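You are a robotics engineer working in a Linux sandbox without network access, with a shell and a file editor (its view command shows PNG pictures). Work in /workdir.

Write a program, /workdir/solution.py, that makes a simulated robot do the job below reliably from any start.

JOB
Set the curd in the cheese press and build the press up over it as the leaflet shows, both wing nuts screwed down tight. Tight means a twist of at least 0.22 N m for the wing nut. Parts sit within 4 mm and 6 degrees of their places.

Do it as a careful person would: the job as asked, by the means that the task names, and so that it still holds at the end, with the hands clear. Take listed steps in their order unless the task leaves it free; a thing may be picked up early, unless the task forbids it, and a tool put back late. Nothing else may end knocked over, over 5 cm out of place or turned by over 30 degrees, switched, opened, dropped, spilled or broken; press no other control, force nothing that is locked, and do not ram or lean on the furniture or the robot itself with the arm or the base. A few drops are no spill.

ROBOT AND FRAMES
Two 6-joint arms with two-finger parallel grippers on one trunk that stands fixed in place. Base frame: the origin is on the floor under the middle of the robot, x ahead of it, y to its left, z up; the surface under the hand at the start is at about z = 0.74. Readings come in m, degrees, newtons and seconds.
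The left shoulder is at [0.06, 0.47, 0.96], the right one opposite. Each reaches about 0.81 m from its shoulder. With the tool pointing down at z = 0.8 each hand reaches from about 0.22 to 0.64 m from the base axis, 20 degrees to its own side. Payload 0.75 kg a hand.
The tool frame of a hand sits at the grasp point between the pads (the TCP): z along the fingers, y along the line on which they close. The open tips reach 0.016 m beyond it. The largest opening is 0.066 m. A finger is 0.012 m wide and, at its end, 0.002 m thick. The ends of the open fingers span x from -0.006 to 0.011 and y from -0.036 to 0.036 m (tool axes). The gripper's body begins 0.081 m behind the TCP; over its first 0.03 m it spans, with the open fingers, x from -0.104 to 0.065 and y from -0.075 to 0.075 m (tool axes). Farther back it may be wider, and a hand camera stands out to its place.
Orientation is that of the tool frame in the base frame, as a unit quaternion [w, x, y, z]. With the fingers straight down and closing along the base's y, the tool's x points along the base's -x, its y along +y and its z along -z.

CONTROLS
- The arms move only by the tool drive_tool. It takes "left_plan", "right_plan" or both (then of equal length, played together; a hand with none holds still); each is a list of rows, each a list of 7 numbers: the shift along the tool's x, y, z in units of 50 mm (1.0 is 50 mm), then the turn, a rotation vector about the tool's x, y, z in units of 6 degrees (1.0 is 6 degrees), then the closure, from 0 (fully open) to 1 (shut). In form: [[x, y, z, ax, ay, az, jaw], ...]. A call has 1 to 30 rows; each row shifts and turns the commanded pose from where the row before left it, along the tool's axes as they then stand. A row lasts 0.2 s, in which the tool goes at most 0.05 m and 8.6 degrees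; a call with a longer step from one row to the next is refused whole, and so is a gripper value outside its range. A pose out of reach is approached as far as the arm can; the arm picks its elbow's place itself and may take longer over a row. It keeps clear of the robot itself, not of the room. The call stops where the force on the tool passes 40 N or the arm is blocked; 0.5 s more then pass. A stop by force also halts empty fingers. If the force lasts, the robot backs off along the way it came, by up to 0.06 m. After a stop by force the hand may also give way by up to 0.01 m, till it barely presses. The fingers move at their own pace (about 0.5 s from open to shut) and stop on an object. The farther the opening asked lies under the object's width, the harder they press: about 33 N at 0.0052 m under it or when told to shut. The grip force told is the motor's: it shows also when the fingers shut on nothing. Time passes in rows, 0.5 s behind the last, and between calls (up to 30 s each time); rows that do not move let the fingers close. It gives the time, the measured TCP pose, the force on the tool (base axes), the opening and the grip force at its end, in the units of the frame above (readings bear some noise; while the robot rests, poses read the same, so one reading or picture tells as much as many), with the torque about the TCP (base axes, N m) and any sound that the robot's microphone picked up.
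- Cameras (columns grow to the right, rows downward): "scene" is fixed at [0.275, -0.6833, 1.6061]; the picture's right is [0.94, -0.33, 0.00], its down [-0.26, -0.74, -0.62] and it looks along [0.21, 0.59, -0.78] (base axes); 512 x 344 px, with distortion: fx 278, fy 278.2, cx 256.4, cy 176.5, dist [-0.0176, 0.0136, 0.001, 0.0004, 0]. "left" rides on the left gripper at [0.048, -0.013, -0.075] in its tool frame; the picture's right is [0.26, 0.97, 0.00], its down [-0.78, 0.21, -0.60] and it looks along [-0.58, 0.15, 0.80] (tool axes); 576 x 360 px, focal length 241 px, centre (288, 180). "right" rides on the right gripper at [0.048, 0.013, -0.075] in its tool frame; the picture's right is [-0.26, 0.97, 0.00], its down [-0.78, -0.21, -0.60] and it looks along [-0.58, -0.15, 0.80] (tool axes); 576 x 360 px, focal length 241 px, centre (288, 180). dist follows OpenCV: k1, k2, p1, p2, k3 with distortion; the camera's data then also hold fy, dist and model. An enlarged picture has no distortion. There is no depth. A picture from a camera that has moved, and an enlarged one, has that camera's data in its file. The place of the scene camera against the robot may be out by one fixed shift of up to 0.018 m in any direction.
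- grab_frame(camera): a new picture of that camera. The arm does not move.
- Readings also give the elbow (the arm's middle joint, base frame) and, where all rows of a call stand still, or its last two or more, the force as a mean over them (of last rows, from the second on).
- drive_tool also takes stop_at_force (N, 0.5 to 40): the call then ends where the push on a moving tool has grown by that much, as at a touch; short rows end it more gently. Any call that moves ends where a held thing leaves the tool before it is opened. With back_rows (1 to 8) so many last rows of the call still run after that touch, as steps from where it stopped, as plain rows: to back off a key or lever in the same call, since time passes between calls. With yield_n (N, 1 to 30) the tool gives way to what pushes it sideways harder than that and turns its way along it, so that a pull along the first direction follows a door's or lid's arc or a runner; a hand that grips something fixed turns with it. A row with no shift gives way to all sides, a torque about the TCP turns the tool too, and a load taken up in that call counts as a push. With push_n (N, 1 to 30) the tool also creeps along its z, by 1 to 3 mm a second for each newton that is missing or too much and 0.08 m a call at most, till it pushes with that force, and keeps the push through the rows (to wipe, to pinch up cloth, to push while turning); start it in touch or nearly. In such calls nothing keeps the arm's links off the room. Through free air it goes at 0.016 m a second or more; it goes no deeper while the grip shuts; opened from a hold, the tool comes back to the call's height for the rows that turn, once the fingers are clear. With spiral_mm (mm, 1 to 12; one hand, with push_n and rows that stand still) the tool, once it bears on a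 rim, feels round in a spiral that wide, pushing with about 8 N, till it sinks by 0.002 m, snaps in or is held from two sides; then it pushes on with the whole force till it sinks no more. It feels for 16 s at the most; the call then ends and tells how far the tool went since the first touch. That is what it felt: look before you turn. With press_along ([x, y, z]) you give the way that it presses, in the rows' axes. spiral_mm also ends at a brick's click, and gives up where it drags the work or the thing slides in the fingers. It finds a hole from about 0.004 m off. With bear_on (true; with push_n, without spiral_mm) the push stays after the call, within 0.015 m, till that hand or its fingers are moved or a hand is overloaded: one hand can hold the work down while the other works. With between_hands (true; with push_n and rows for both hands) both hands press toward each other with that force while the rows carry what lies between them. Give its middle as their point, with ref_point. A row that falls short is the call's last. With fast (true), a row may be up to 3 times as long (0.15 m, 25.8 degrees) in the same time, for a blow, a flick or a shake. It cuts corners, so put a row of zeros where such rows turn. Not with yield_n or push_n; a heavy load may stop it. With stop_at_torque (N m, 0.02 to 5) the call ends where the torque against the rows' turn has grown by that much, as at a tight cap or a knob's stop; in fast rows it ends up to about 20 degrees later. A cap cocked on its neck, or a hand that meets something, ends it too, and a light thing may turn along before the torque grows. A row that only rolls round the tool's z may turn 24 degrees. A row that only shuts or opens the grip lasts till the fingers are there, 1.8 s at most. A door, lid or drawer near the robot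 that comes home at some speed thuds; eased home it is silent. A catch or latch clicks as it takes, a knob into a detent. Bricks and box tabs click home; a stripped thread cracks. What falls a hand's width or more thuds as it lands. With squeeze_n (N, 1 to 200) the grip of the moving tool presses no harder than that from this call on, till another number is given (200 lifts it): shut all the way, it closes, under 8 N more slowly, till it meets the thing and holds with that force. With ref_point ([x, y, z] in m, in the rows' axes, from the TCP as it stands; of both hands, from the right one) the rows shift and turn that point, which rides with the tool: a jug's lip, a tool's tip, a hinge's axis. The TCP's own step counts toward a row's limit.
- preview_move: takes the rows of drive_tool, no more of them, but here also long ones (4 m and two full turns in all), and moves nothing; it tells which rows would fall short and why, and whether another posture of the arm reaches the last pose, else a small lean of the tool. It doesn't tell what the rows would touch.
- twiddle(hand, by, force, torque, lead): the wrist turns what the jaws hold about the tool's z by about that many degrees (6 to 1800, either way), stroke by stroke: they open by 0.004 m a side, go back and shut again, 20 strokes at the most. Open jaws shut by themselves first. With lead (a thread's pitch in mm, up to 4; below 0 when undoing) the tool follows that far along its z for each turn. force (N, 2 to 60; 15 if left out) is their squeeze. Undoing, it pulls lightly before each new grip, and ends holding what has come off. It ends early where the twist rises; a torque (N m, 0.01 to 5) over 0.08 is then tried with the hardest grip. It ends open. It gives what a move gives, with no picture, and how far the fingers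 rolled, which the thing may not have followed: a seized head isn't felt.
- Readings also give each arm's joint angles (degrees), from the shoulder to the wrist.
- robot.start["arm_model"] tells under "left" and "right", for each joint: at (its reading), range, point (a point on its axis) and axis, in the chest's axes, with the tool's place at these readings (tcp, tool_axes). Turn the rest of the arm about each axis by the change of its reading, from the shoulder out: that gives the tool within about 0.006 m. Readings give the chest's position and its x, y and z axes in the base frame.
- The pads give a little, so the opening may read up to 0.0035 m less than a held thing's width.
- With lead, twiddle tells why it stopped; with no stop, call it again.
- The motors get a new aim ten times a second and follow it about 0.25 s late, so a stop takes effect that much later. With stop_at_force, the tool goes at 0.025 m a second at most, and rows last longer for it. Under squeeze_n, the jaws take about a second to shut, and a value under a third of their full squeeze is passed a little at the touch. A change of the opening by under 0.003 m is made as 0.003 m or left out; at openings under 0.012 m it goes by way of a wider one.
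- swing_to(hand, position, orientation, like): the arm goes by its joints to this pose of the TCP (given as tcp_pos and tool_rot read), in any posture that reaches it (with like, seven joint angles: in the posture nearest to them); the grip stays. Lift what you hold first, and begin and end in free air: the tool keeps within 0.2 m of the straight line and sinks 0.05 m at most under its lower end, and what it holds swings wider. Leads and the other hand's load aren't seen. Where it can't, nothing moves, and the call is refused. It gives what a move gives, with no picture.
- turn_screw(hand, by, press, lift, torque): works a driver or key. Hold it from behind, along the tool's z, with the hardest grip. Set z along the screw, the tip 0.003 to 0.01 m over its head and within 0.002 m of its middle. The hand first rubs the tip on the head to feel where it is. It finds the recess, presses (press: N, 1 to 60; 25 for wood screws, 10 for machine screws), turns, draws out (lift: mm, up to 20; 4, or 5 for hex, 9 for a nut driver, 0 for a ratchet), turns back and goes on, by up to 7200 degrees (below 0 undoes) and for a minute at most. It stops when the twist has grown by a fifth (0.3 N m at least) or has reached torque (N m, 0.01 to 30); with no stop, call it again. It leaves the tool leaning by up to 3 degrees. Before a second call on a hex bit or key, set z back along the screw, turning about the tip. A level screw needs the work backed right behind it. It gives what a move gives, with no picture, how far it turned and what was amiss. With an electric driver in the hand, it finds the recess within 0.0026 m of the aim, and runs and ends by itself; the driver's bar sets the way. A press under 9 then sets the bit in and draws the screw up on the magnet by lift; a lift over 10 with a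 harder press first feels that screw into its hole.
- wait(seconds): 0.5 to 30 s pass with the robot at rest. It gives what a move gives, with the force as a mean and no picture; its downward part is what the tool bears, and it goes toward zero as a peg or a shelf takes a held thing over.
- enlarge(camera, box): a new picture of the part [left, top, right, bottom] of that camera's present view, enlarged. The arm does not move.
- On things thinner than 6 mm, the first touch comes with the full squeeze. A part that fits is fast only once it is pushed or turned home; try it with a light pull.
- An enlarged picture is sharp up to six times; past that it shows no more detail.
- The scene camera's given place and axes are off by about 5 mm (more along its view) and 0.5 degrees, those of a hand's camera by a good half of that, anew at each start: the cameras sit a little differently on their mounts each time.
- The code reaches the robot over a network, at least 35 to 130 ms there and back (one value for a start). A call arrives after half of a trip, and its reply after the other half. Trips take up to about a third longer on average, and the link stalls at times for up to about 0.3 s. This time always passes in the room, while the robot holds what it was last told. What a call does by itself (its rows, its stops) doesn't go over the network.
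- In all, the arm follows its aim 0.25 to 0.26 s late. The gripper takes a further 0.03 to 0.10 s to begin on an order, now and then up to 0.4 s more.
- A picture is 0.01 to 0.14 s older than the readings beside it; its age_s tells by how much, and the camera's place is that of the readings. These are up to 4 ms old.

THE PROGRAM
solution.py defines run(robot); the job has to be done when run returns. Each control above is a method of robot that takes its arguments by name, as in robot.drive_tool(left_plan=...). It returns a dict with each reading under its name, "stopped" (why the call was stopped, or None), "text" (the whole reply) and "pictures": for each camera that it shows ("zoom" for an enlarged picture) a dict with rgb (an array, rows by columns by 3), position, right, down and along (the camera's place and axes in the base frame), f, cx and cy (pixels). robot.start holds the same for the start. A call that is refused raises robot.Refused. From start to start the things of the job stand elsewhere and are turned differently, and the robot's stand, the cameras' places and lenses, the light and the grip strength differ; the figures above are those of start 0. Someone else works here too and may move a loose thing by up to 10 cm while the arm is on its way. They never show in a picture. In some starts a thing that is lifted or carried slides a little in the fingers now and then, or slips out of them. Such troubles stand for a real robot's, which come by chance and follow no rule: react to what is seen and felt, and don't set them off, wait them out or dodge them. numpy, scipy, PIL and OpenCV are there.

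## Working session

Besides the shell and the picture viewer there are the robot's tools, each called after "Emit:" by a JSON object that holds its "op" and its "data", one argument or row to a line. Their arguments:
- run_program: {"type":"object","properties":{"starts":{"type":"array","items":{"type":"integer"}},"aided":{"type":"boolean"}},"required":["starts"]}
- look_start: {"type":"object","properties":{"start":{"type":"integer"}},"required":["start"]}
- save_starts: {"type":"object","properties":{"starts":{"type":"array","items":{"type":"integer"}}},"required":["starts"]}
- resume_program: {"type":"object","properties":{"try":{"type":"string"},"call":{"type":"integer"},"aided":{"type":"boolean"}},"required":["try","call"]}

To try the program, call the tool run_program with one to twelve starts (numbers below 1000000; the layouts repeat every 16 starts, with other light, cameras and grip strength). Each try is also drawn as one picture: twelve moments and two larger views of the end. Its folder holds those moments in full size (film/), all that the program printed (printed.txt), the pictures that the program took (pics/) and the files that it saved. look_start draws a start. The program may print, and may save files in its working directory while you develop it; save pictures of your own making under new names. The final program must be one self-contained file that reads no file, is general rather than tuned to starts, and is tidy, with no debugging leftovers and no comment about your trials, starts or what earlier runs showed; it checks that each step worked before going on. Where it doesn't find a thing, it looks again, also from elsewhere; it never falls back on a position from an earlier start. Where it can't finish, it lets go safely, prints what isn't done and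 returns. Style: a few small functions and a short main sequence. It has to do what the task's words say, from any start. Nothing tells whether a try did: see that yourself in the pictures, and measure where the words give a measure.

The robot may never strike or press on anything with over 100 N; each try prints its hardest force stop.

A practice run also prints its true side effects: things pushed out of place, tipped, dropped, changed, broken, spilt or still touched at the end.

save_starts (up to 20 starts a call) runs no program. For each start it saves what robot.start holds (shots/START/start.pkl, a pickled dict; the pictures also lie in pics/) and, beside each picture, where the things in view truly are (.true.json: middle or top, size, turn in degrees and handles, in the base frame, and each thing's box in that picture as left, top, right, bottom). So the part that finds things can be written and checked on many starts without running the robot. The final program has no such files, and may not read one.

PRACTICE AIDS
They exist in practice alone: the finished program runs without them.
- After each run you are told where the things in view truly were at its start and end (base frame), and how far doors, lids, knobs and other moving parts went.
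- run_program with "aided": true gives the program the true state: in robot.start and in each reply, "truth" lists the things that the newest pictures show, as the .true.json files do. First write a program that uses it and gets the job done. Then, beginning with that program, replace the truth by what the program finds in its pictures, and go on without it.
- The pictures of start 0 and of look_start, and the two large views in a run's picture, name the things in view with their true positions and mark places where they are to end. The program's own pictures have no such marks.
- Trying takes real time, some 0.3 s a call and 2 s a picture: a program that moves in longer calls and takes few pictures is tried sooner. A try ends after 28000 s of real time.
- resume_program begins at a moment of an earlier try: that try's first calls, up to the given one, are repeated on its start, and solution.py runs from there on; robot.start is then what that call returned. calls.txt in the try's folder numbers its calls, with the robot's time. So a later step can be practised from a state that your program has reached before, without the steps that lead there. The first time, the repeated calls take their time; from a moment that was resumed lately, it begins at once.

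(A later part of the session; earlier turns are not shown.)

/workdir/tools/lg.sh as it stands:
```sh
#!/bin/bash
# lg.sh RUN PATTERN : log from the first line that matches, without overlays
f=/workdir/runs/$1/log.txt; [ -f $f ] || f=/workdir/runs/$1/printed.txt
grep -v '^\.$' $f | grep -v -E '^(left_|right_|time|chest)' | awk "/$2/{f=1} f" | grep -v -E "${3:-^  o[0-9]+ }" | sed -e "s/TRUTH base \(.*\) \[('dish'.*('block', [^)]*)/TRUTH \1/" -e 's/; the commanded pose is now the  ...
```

View /workdir/pics/m.png

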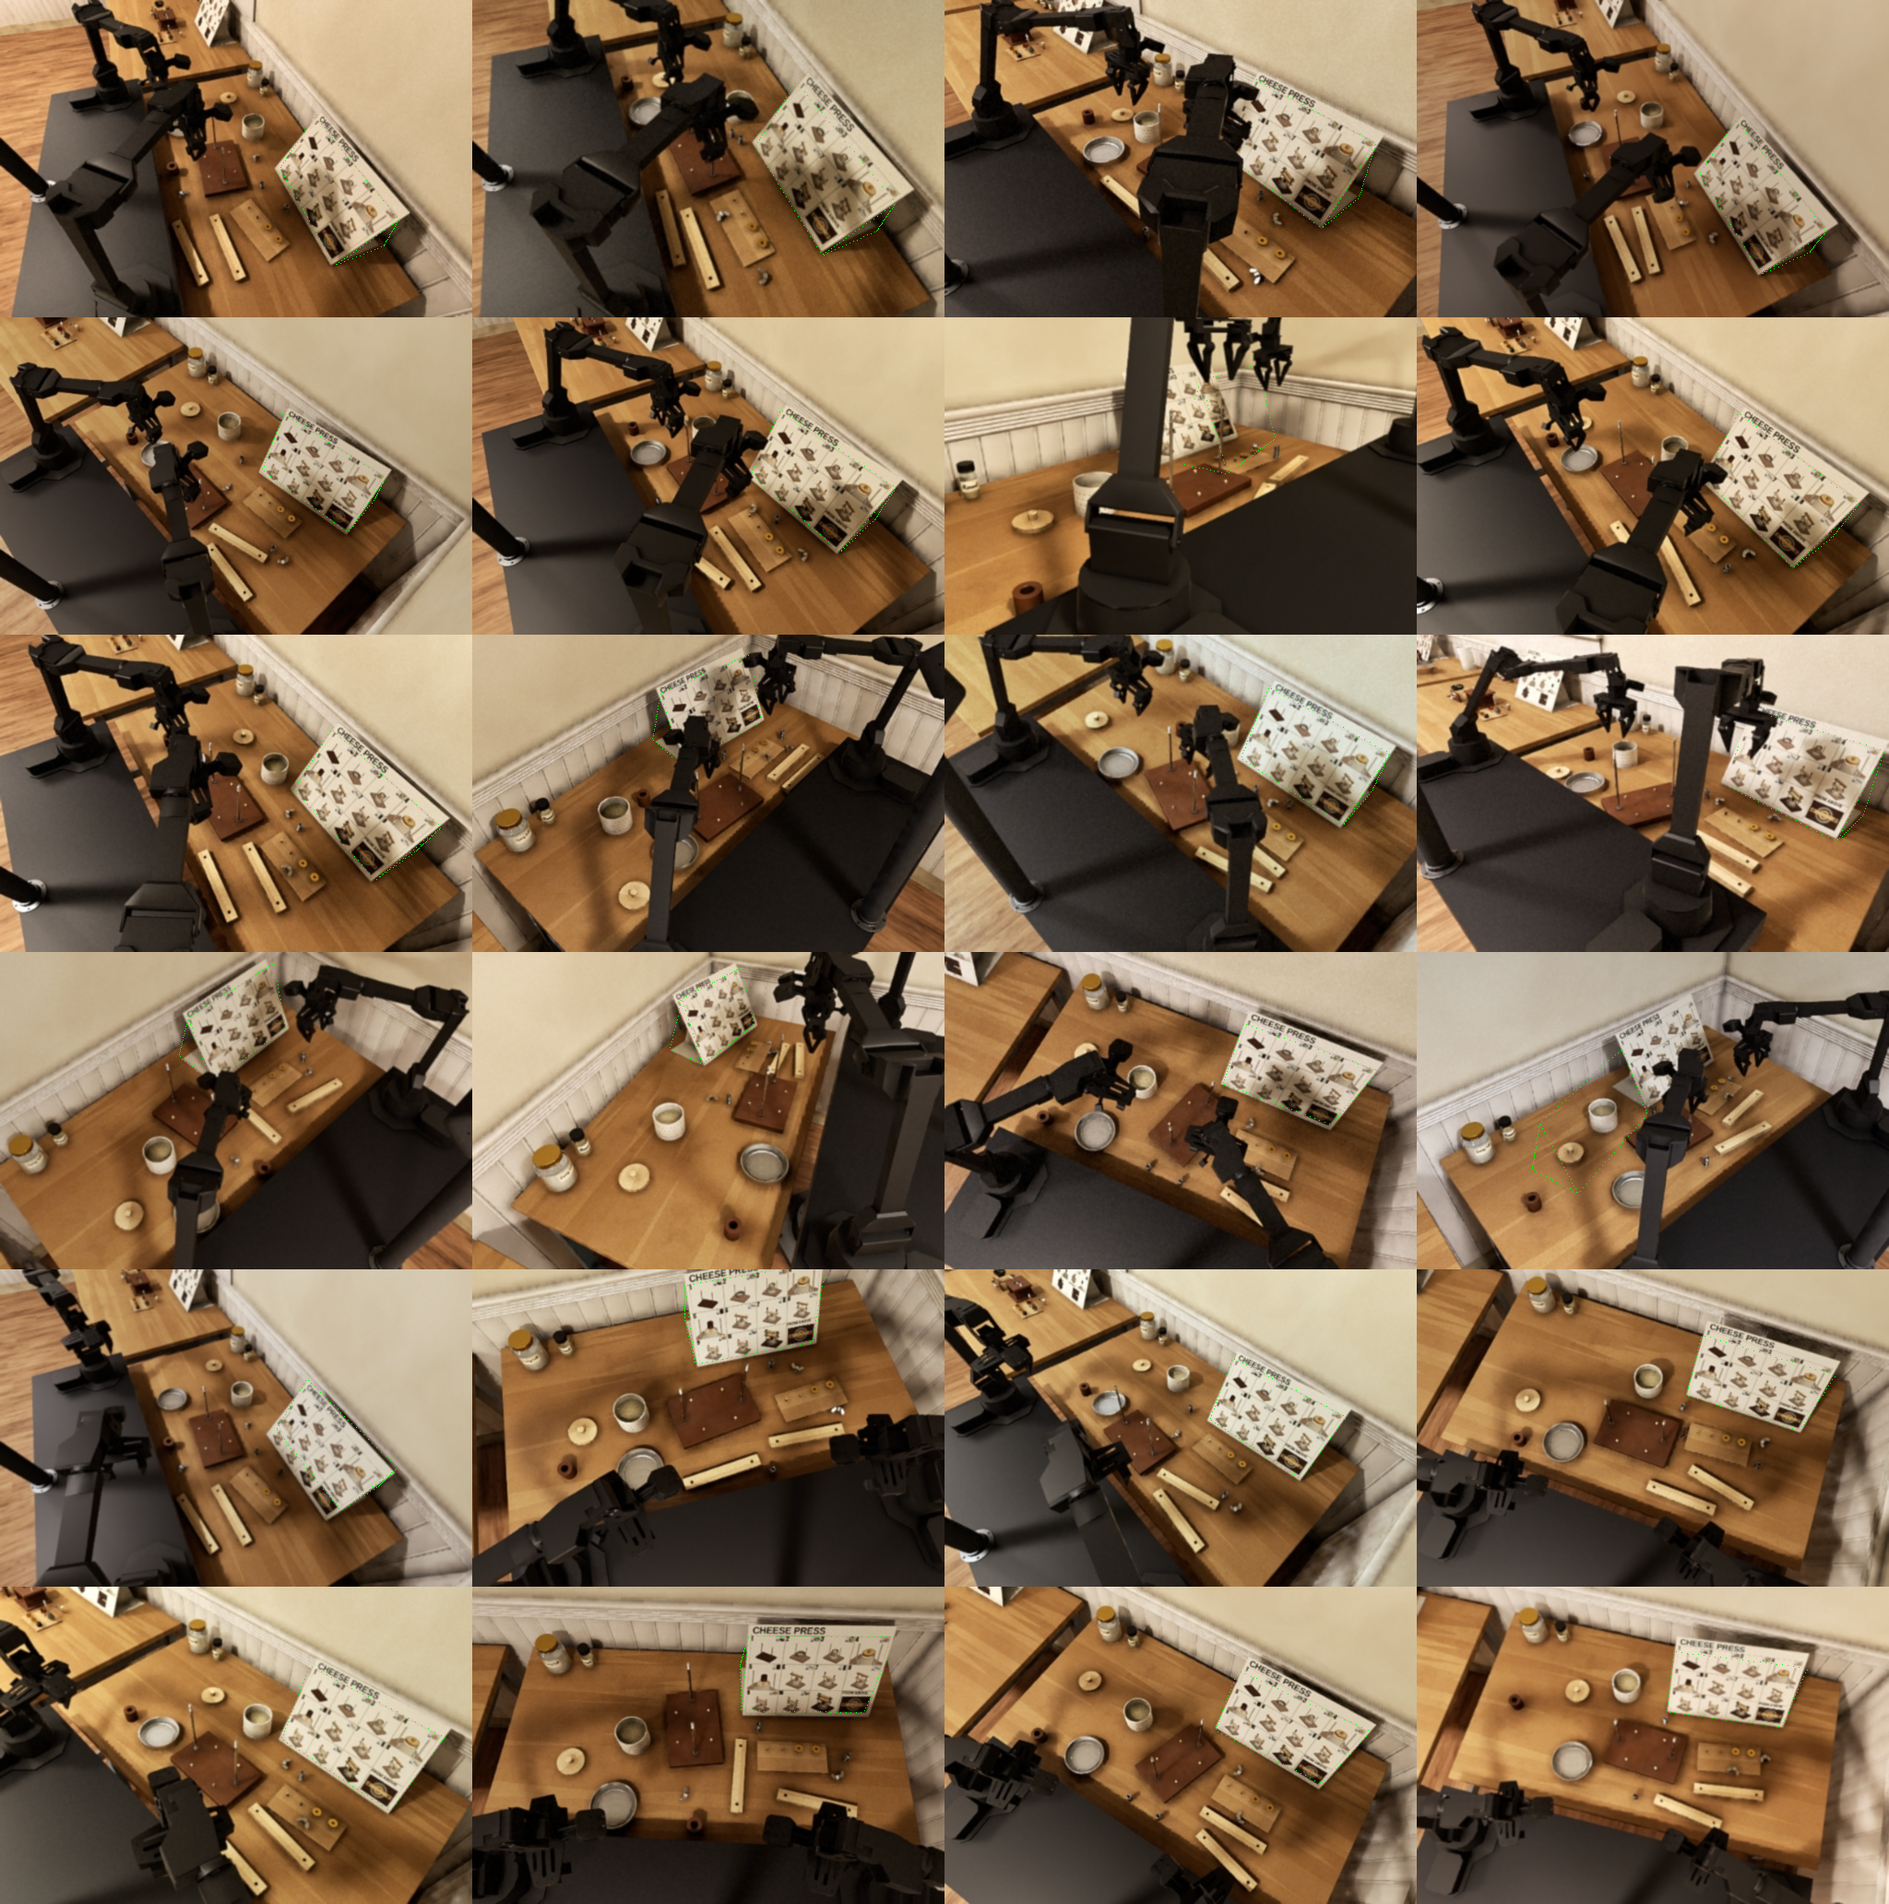

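```bash
cd /workdir; ls runs | tr '\n' ' '; tools/lg.sh 024_start3 'calibrated' | cut -c1-150 | grep -v examined | head -120
```

```text
002_start0 003_start11 004_start11 005_start0 006_start0 007_start10 007_start5 007_start9 008_start3 009_start12 009_start2 009_start23 009_start5 010_start0 010_start5 011_start5 012_start15 012_start6 013_start10 013_start3 014_start10 014_start13 014_start3 015_start3 015_start6 016_start3 016_start6 017_start3 017_start6 018_start3 019_start13 019_start3 019_start5 020_start13 020_start3 020_start5 020_start6 021_start3 022_start3 023_start3 024_start13 024_start3 024_start5 024_start6 025_start3 026_start1 026_start3 026_start5 026_start6 027_start16 027_start18 027_start20 027_start23 027_start24 027_start28 027_start30 027_start31 calibrated [10.31  1.35  0.    0.    0.    0.19] [68]
dish left lean 0 [ 4. 68. 24.] final call 135
  opening 0.002
  sink 26 [ 0.09 -1.36  4.03 -1.37  0.05 -0.17] [ 1.4 -1.2  2.7] call 161
  TRUTH base [0.393, 0.031, 0.857] -93.0 0 [('dish', [1.0, 0.0, 26.0], 0)]
hoop left lean 0 [ 4. 47. 72.] final call 169
  opening 0.0027
  sink 30 [-0.59  0.79  1.31  0.24  0.02  0.03] [-12.8  12.9  -3.4] call 197
  TRUTH base [0.393, 0.031, 0.857] -93.0 0 [('dish', [1.0, 1.0, 26.0], 0), ('hoop', [-0.0, 1.0, 30.0], 0)]
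follower left lean 0 [ 4.  0. 32.] final call 205
  opening 0.0187
  sink 98 [ 0.58  0.13  1.35 -0.27 -0.07 -0.12] [-0.2 -1.1  2. ] call 224
  sink 88 [-0.04 -0.65  1.84 -0.    0.25 -0.01] [ 2.5 -1.4  3. ] call 226
  sink 78 [ 0.7  -1.55  1.32 -0.67 -0.31 -0.12] [ 4.5 -6.8  8.1] call 228
  TRUTH base [0.393, 0.031, 0.857] -93.0 0 [('dish', [1.0, 1.0, 26.0], 0), ('hoop', [-0.0, 1.0, 30.0], 0), ('follower', [1.0, 2.0, 78.0], 0)]
block left lean 0 [ 4.  0. 42.] final call 236
  opening 0.0421
  sink 103 [-1.01  1.16  3.57  4.05  4.52 -0.07] [ 10.9 -13.1   0.4] call 257
  sink 103 [-1.25  1.52  1.14  1.07  1.47 -0.07] [ 2.9 -2.   2.8] call 261
  sink 92 [-0.14  0.33  3.16  0.04  0.09  0.02] [ 11.  -11.9  -0.4] call 263
  TRUTH [0.393, 0.031, 0.857] -93.0 0]
bar right lean 20 [32.  0. 19.] final call 272
  opening 0.0331
  sink 226 [-0.12 -0.17  1.69  0.5  -0.18 -0.17] [2.3 2.5 2.7] call 292
  sink 199 [ 0.2   0.39  1.31  0.02  0.01 -0.18] [0.5 2.4 3.6] call 299
  sink 183 [-0.02  0.48  1.04 -0.03  0.15  0.17] [-1.3  0.   2.6] call 301
  sink 168 [0.4  0.77 1.26 0.01 0.01 0.03] [-0.3  1.3  2.9] call 303
  sink 152 [ 0.36  0.46  1.34 -0.15 -0.02 -0.04] [1.4 2.5 3.7] call 305
  no room
  TRUTH [0.393, 0.031, 0.857] -93.0 0, ('bar', [-0.0, 1.0, 137.0], 0)]
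spring right lean 20 [ 0.  0. 38.] final call 313
  opening 0.0156
  sink 227 [ 0.55  2.98  4.67  0.29 -0.37  0.  ] [ 4.7  4.8 10.7] call 331
  sink 199 [ 1.43 -0.16  5.03  0.89 -0.97  0.08] [ 6.3  3.8 11.4] call 341
  sink 199 [ 1.95  0.84  4.95  1.81 -1.51 -0.18] [4.2 0.2 8.3] call 351
  sink 199 [ 2.27  0.52  4.08  0.08 -0.57  0.34] [7.8 4.5 9.2] call 361
  sink 184 [ 0.49  0.58 18.74  0.22 -0.33  0.02] [ 0.5 -2.4 16.8] call 363
  TRUTH [0.393, 0.031, 0.857] -93.0 0, ('bar', [0.0, -0.0, 137.0], 0), ('spring', [96.0, 1.0, 206.0], 0)]
spring left lean 0 [ 4.  0. 37.] final call 372
  opening 0.0156
  sink 226 [ 2.5  -0.35  3.47  0.76  0.11 -0.02] [ 10.7 -11.2   4.1] call 396
  sink 199 [ 0.5   0.15  6.1  -0.95 -1.29 -0.  ] [ 4.1 -4.3 11.5] call 401
  sink 199 [-0.17  0.52  5.59  0.06  0.32  0.18] [ 5.1 -4.8 11.4] call 404
  sink 199 [-0.62  0.28  0.98 -0.11 -0.05 -0.18] [ 0.5 -0.4  3.3] call 409
  sink 184 [-0.35  0.14  2.19 -0.12  0.14 -0.2 ] [-0.5  1.1  5.9] call 411
  sink 170 [ 0.17 -0.07  2.84 -0.68 -0.2  -0.09] [-0.9  2.   6. ] call 413
  sink 155 [-0.48  0.82  0.89  0.01 -0.07 -0.01] [-4.   5.4  0.6] call 415
  TRUTH [0.393, 0.031, 0.857] -93.0 0, ('bar', [0.0, -0.0, 136.0], 0), ('spring', [96.0, 1.0, 206.0], 0), ('spring', [-96.0, -0.0, 154.0], 0)]
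bar right lean 20 [-25.   0.  21.] final call 424
  opening 0.0331
  sink 226 [ 0.18  0.55 10.97  1.6  -0.79  0.31] [ 8.4 10.  10.1] call 447
  sink 226 [-0.7   0.87  9.13 -1.63 -0.55 -0.14] [ 8.8 13.2 11. ] call 457
  sink 226 [-0.82  1.39 10.17  1.06 -0.59 -0.11] [ 8.7 13.2  8.5] call 467
  sink 226 [-0.84  0.92 10.09  1.36 -0.65 -0.04] [10.7 19.8  8. ] call 477
  sink 226 [-1.06  1.15 10.25  1.79 -0.36 -0.03] [ 8.6 18.8  7.3] call 487
  sink 226 [-0.86  0.83 10.65  2.26 -0.67  0.19] [ 9.2 19.4  8. ] call 497
  sink 226 [-0.35  0.59 10.58  3.21 -0.84  0.76] [ 8.  19.6  9. ] call 500
  sink 226 [ 0.03 -0.17  8.5  -2.18 -0.41  0.38] [12.2 19.2  7.5] call 503
  sink 226 [ 1.4  -3.42  7.62 -3.54 -0.35  0.86] [7.6 9.2 9.8] call 513
  sink 226 [ 2.15 -1.19  9.44  1.3  -0.35 -0.08] [6.1 4.9 8.4] call 523
  sink 226 [ 1.97  0.02  9.73  1.56 -0.68  0.24] [8.1 6.5 8.3] call 533
  sink 226 [-1.04  1.27  7.01 -2.46 -0.34 -0.9 ] [ 9.1 14.8  3.5] call 543
  sink 226 [ 1.05 -1.19  3.2  -2.07  0.11  0.87] [-1.2 -0.1  4.8] call 553
  sink 226 [ 0.73 -1.44  2.01 -3.   -0.15  0.17] [ 2.4 -0.6 10.6] call 563
  sink 226 [ 0.54  0.13  3.24 -2.16  0.18 -0.58] [2.7 4.9 6.8] call 567
  sink 226 [ 0.31  0.17  7.    0.22 -0.   -0.24] [0.9 0.  6.6] call 573
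TROUBLE the bar did not go in
  TRUTH [0.391, 0.033, 0.857] -95.0 0, ('bar', [-1.0, -0.0, 137.0], 0), ('spring', [94.0, 0.0, 155.0], 0), ('spring', [-94.0, -1.0, 155.0], 0)]
[578] 752.1512348651886
```

```bash
cd /workdir; grep -v -E '^  o[0-9]+ ' runs/023_start3/log.txt | tail -32 | cut -c1-220; cat tools/x8.py | head -40; cat tools/t14.py
```

```text
  nut z 222.7 heading 72.7
3 turned 213.4 torque [-0.03  0.1   0.1 ] force [12.6 16.   2.4] opening 0.0242 lag 0.39
  nut z 222.1 heading -111.6
4 turned 213.3 torque [ 0.16 -0.01  0.09] force [ 0.3 -1.3 -5.6] opening 0.0242 lag 0.29
  nut z 221.6 heading 62.1
5 turned 213.0 torque [0.07 0.   0.14] force [ 8.8  9.3 -0.7] opening 0.0238 lag 0.44
  nut z 221.3 heading -119.4
6 turned 212.9 torque [-0.01  0.08  0.1 ] force [10.8 12.7  1. ] opening 0.0242 lag 0.68
  nut z 220.9 heading 55.9
7 turned 212.8 torque [-0.13 -0.01  0.14] force [13.1 13.3  3.1] opening 0.0242 lag 0.82
  nut z 219.9 heading -127.7
8 turned 213.1 torque [-0.13  0.02  0.12] force [8.9 8.4 1.6] opening 0.0246 lag 0.64
  nut z 219.4 heading 51.2
9 turned 213.3 torque [-0.05 -0.05  0.11] force [ 3.2  1.2 -1.3] opening 0.0242 lag 0.51
  nut z 218.7 heading -134.0
10 turned 213.3 torque [-0.01  0.12  0.12] force [13.1 13.2  3.5] opening 0.0242 lag 0.35
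  nut z 218.0 heading 41.8
11 turned 213.3 torque [-0.07  0.    0.09] force [7.5 6.7 1.7] opening 0.0242 lag 0.37
  nut z 217.4 heading -141.5
12 turned 213.5 torque [ 0.02 -0.13  0.11] force [ 5.9  6.6 -0.5] opening 0.0238 lag 0.26
  nut z 216.2 heading 33.4
  STOPPED call 579 drive_tool stopped in row 25 (right hand): the torque grew by the amount asked; the commanded pose is now the measured one
13 turned 86.8 torque [0.02 0.   0.12] force [2.9 4.1 1.3] opening 0.025 lag 0.00
    more 87.2 lag 1.08 torque [ 0.07 -0.01  0.54] force [-0.3 -0.2  0. ] opening 0.025
    more 88.3 lag 1.50 torque [-0.06  0.07  0.84] force [ 1.9 -0.1  1.2] opening 0.0254
    more 89.3 lag 1.93 torque [-0.11  0.12  0.89] force [10.5  9.5  6.1] opening 0.0261
    more 90.4 lag 2.37 torque [-0.08  0.08  1.17] force [6.3 5.9 4.1] opening 0.0269
    more 91.4 lag 2.88 torque [0.01 0.04 1.54] force [8.2 5.5 4.6] opening 0.0277
    more 93.0 lag 2.75 torque [-0.06  0.11  1.44] force [4.7 4.2 3.8] opening 0.0285
    more 93.5 lag 3.79 torque [-0.13  0.14  1.98] force [5.  3.6 2.5] opening 0.0285
  nut z 212.8 heading -23.0
  TRUTH base [0.392, 0.032, 0.857] -94.0 0 [('dish', [-1.0, 1.0, 26.0], 0), ('hoop', [-2.0, -0.0, 30.0], 0), ('follower', [-3.0, 2.0, 78.0], 0), ('block', [-2.0, 1.0, 92.0], 0), ('bar', [-1.0, -0.0, 135.0], 1), ('spring'
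def ERROR(a): return np.eye(4)
def run(robot):
    robot=Spy(robot); bench,extra=restore(robot); arm=bench.arms[1]
    nut=[t for t in bench.things if t.kind=='nut' and t.fitted][0]
    arm.grip(.055)
    def tool(h): return shift(*place_of(nut.pose))@turn(Z,h)@shift(0,0,.007)@turn(Y,180)@shift(-.0027,0,-.016)
    def start(): return min((heading(nut.pose)+70+a for a in(0,180)),key=lambda h:abs(angles_for(arm.shoulder,tool(h))[5]+110))
    go(bench,arm,shift(0,0,.03)@tool(start()))
    def see():
        v=look(bench,arm,corners_of(nut.solids,nut.pose,.01),nut,bench.base)
        s,P=best([locate(nut.solids,nut.pose@turn(Z,a),[v],spread_of(.7,2,.3,8)) for a in(0,)])[0]; nut.pose=shift(*place_of(P))@turn(Z,heading(P)); print('  nut z %.1f heading %.1f'%((P[2,3]-TABLE)*1e3,heading(P)))
    see(); arm.settle(shift(0,0,.015)@tool(start()))
    for k in range(20):
        h=start(); arm.drive([angles_for(arm.shoulder,tool(h))],.03); arm.settle(tool(h),1.2*MM)
        arm.grip(.024); q0=arm.angles
        ok=arm.glide([tool(h-a) for a in np.linspace(0,214,8)[1:]],learn=0,stop_at_torque=.15)
        turned=arm.angles[5]-q0[5]; print(k,'turned %.1f'%turned,'torque',arm.torque,'force',arm.force,'opening',arm.opening,'lag %.2f'%(arm.aim[5]-arm.readings[5]))
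        if not ok:
            for j in range(40):
                a=arm.aim.copy(); a[5]+=1.5; arm.send([(a,arm.closure)]*3); print('    more %.1f lag %.2f'%(arm.angles[5]-q0[5],arm.aim[5]-arm.readings[5]),'torque',arm.torque,'force',arm.force,'opening',arm.opening)
                if abs(arm.torque[2])>1.6: break
            turned=arm.angles[5]-q0[5]
        nut.pose=nut.pose@turn(Z,34-turned)
        arm.grip(.055); see()
        if not ok: break
    arm.glide([shift(0,0,.04)@arm.pose]); park(bench,arm); report(robot)
src=open('t7.py').read().replace("line+='X(%s) '","dbg(bench,step,c[0],e); line+='X(%s) '")
def dbg(bench,step,t,e):
    if 'no hand' not in str(e): return
    release=max(step.foot,min(step.entry,LEDGE)-PECK); goal=at_height(bench,step,release); others=[o for o in bench.things if o is not t]; G=GRIPS[t.kind]
    name=lambda g:'%d/%d'%(round(np.degrees(np.arctan2(g.pose[0,2],-g.pose[2,2]))),round(g.pose[0,3]*1e3/25))
    _p(step.kind,place_of(t.pose),round(heading(t.pose)),round(tilt(t.pose)),'goal',place_of(goal))
    for arm in bench.arms:
        for tag,c in(('pick',holding_costs(arm,t.kind,t.pose,BACK,LIFT,bench.things,G)[0].min(1)),('pick-free',holding_costs(arm,t.kind,t.pose,BACK,LIFT,[],G)[0].min(1)),('goal',holding_costs(arm,t.kind,goal,0,(step.entry-release+HOVER)*MM,others,G)[0].min(1)),('goal-free',holding_costs(arm,t.kind,goal,0,(step.entry-release+HOVER)*MM,[],G)[0].min(1))):
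            _p('   ',arm.side,tag,' '.join(name(g) for g,v in zip(G,c) if np.isfinite(v))[:150])
exec(src)
```

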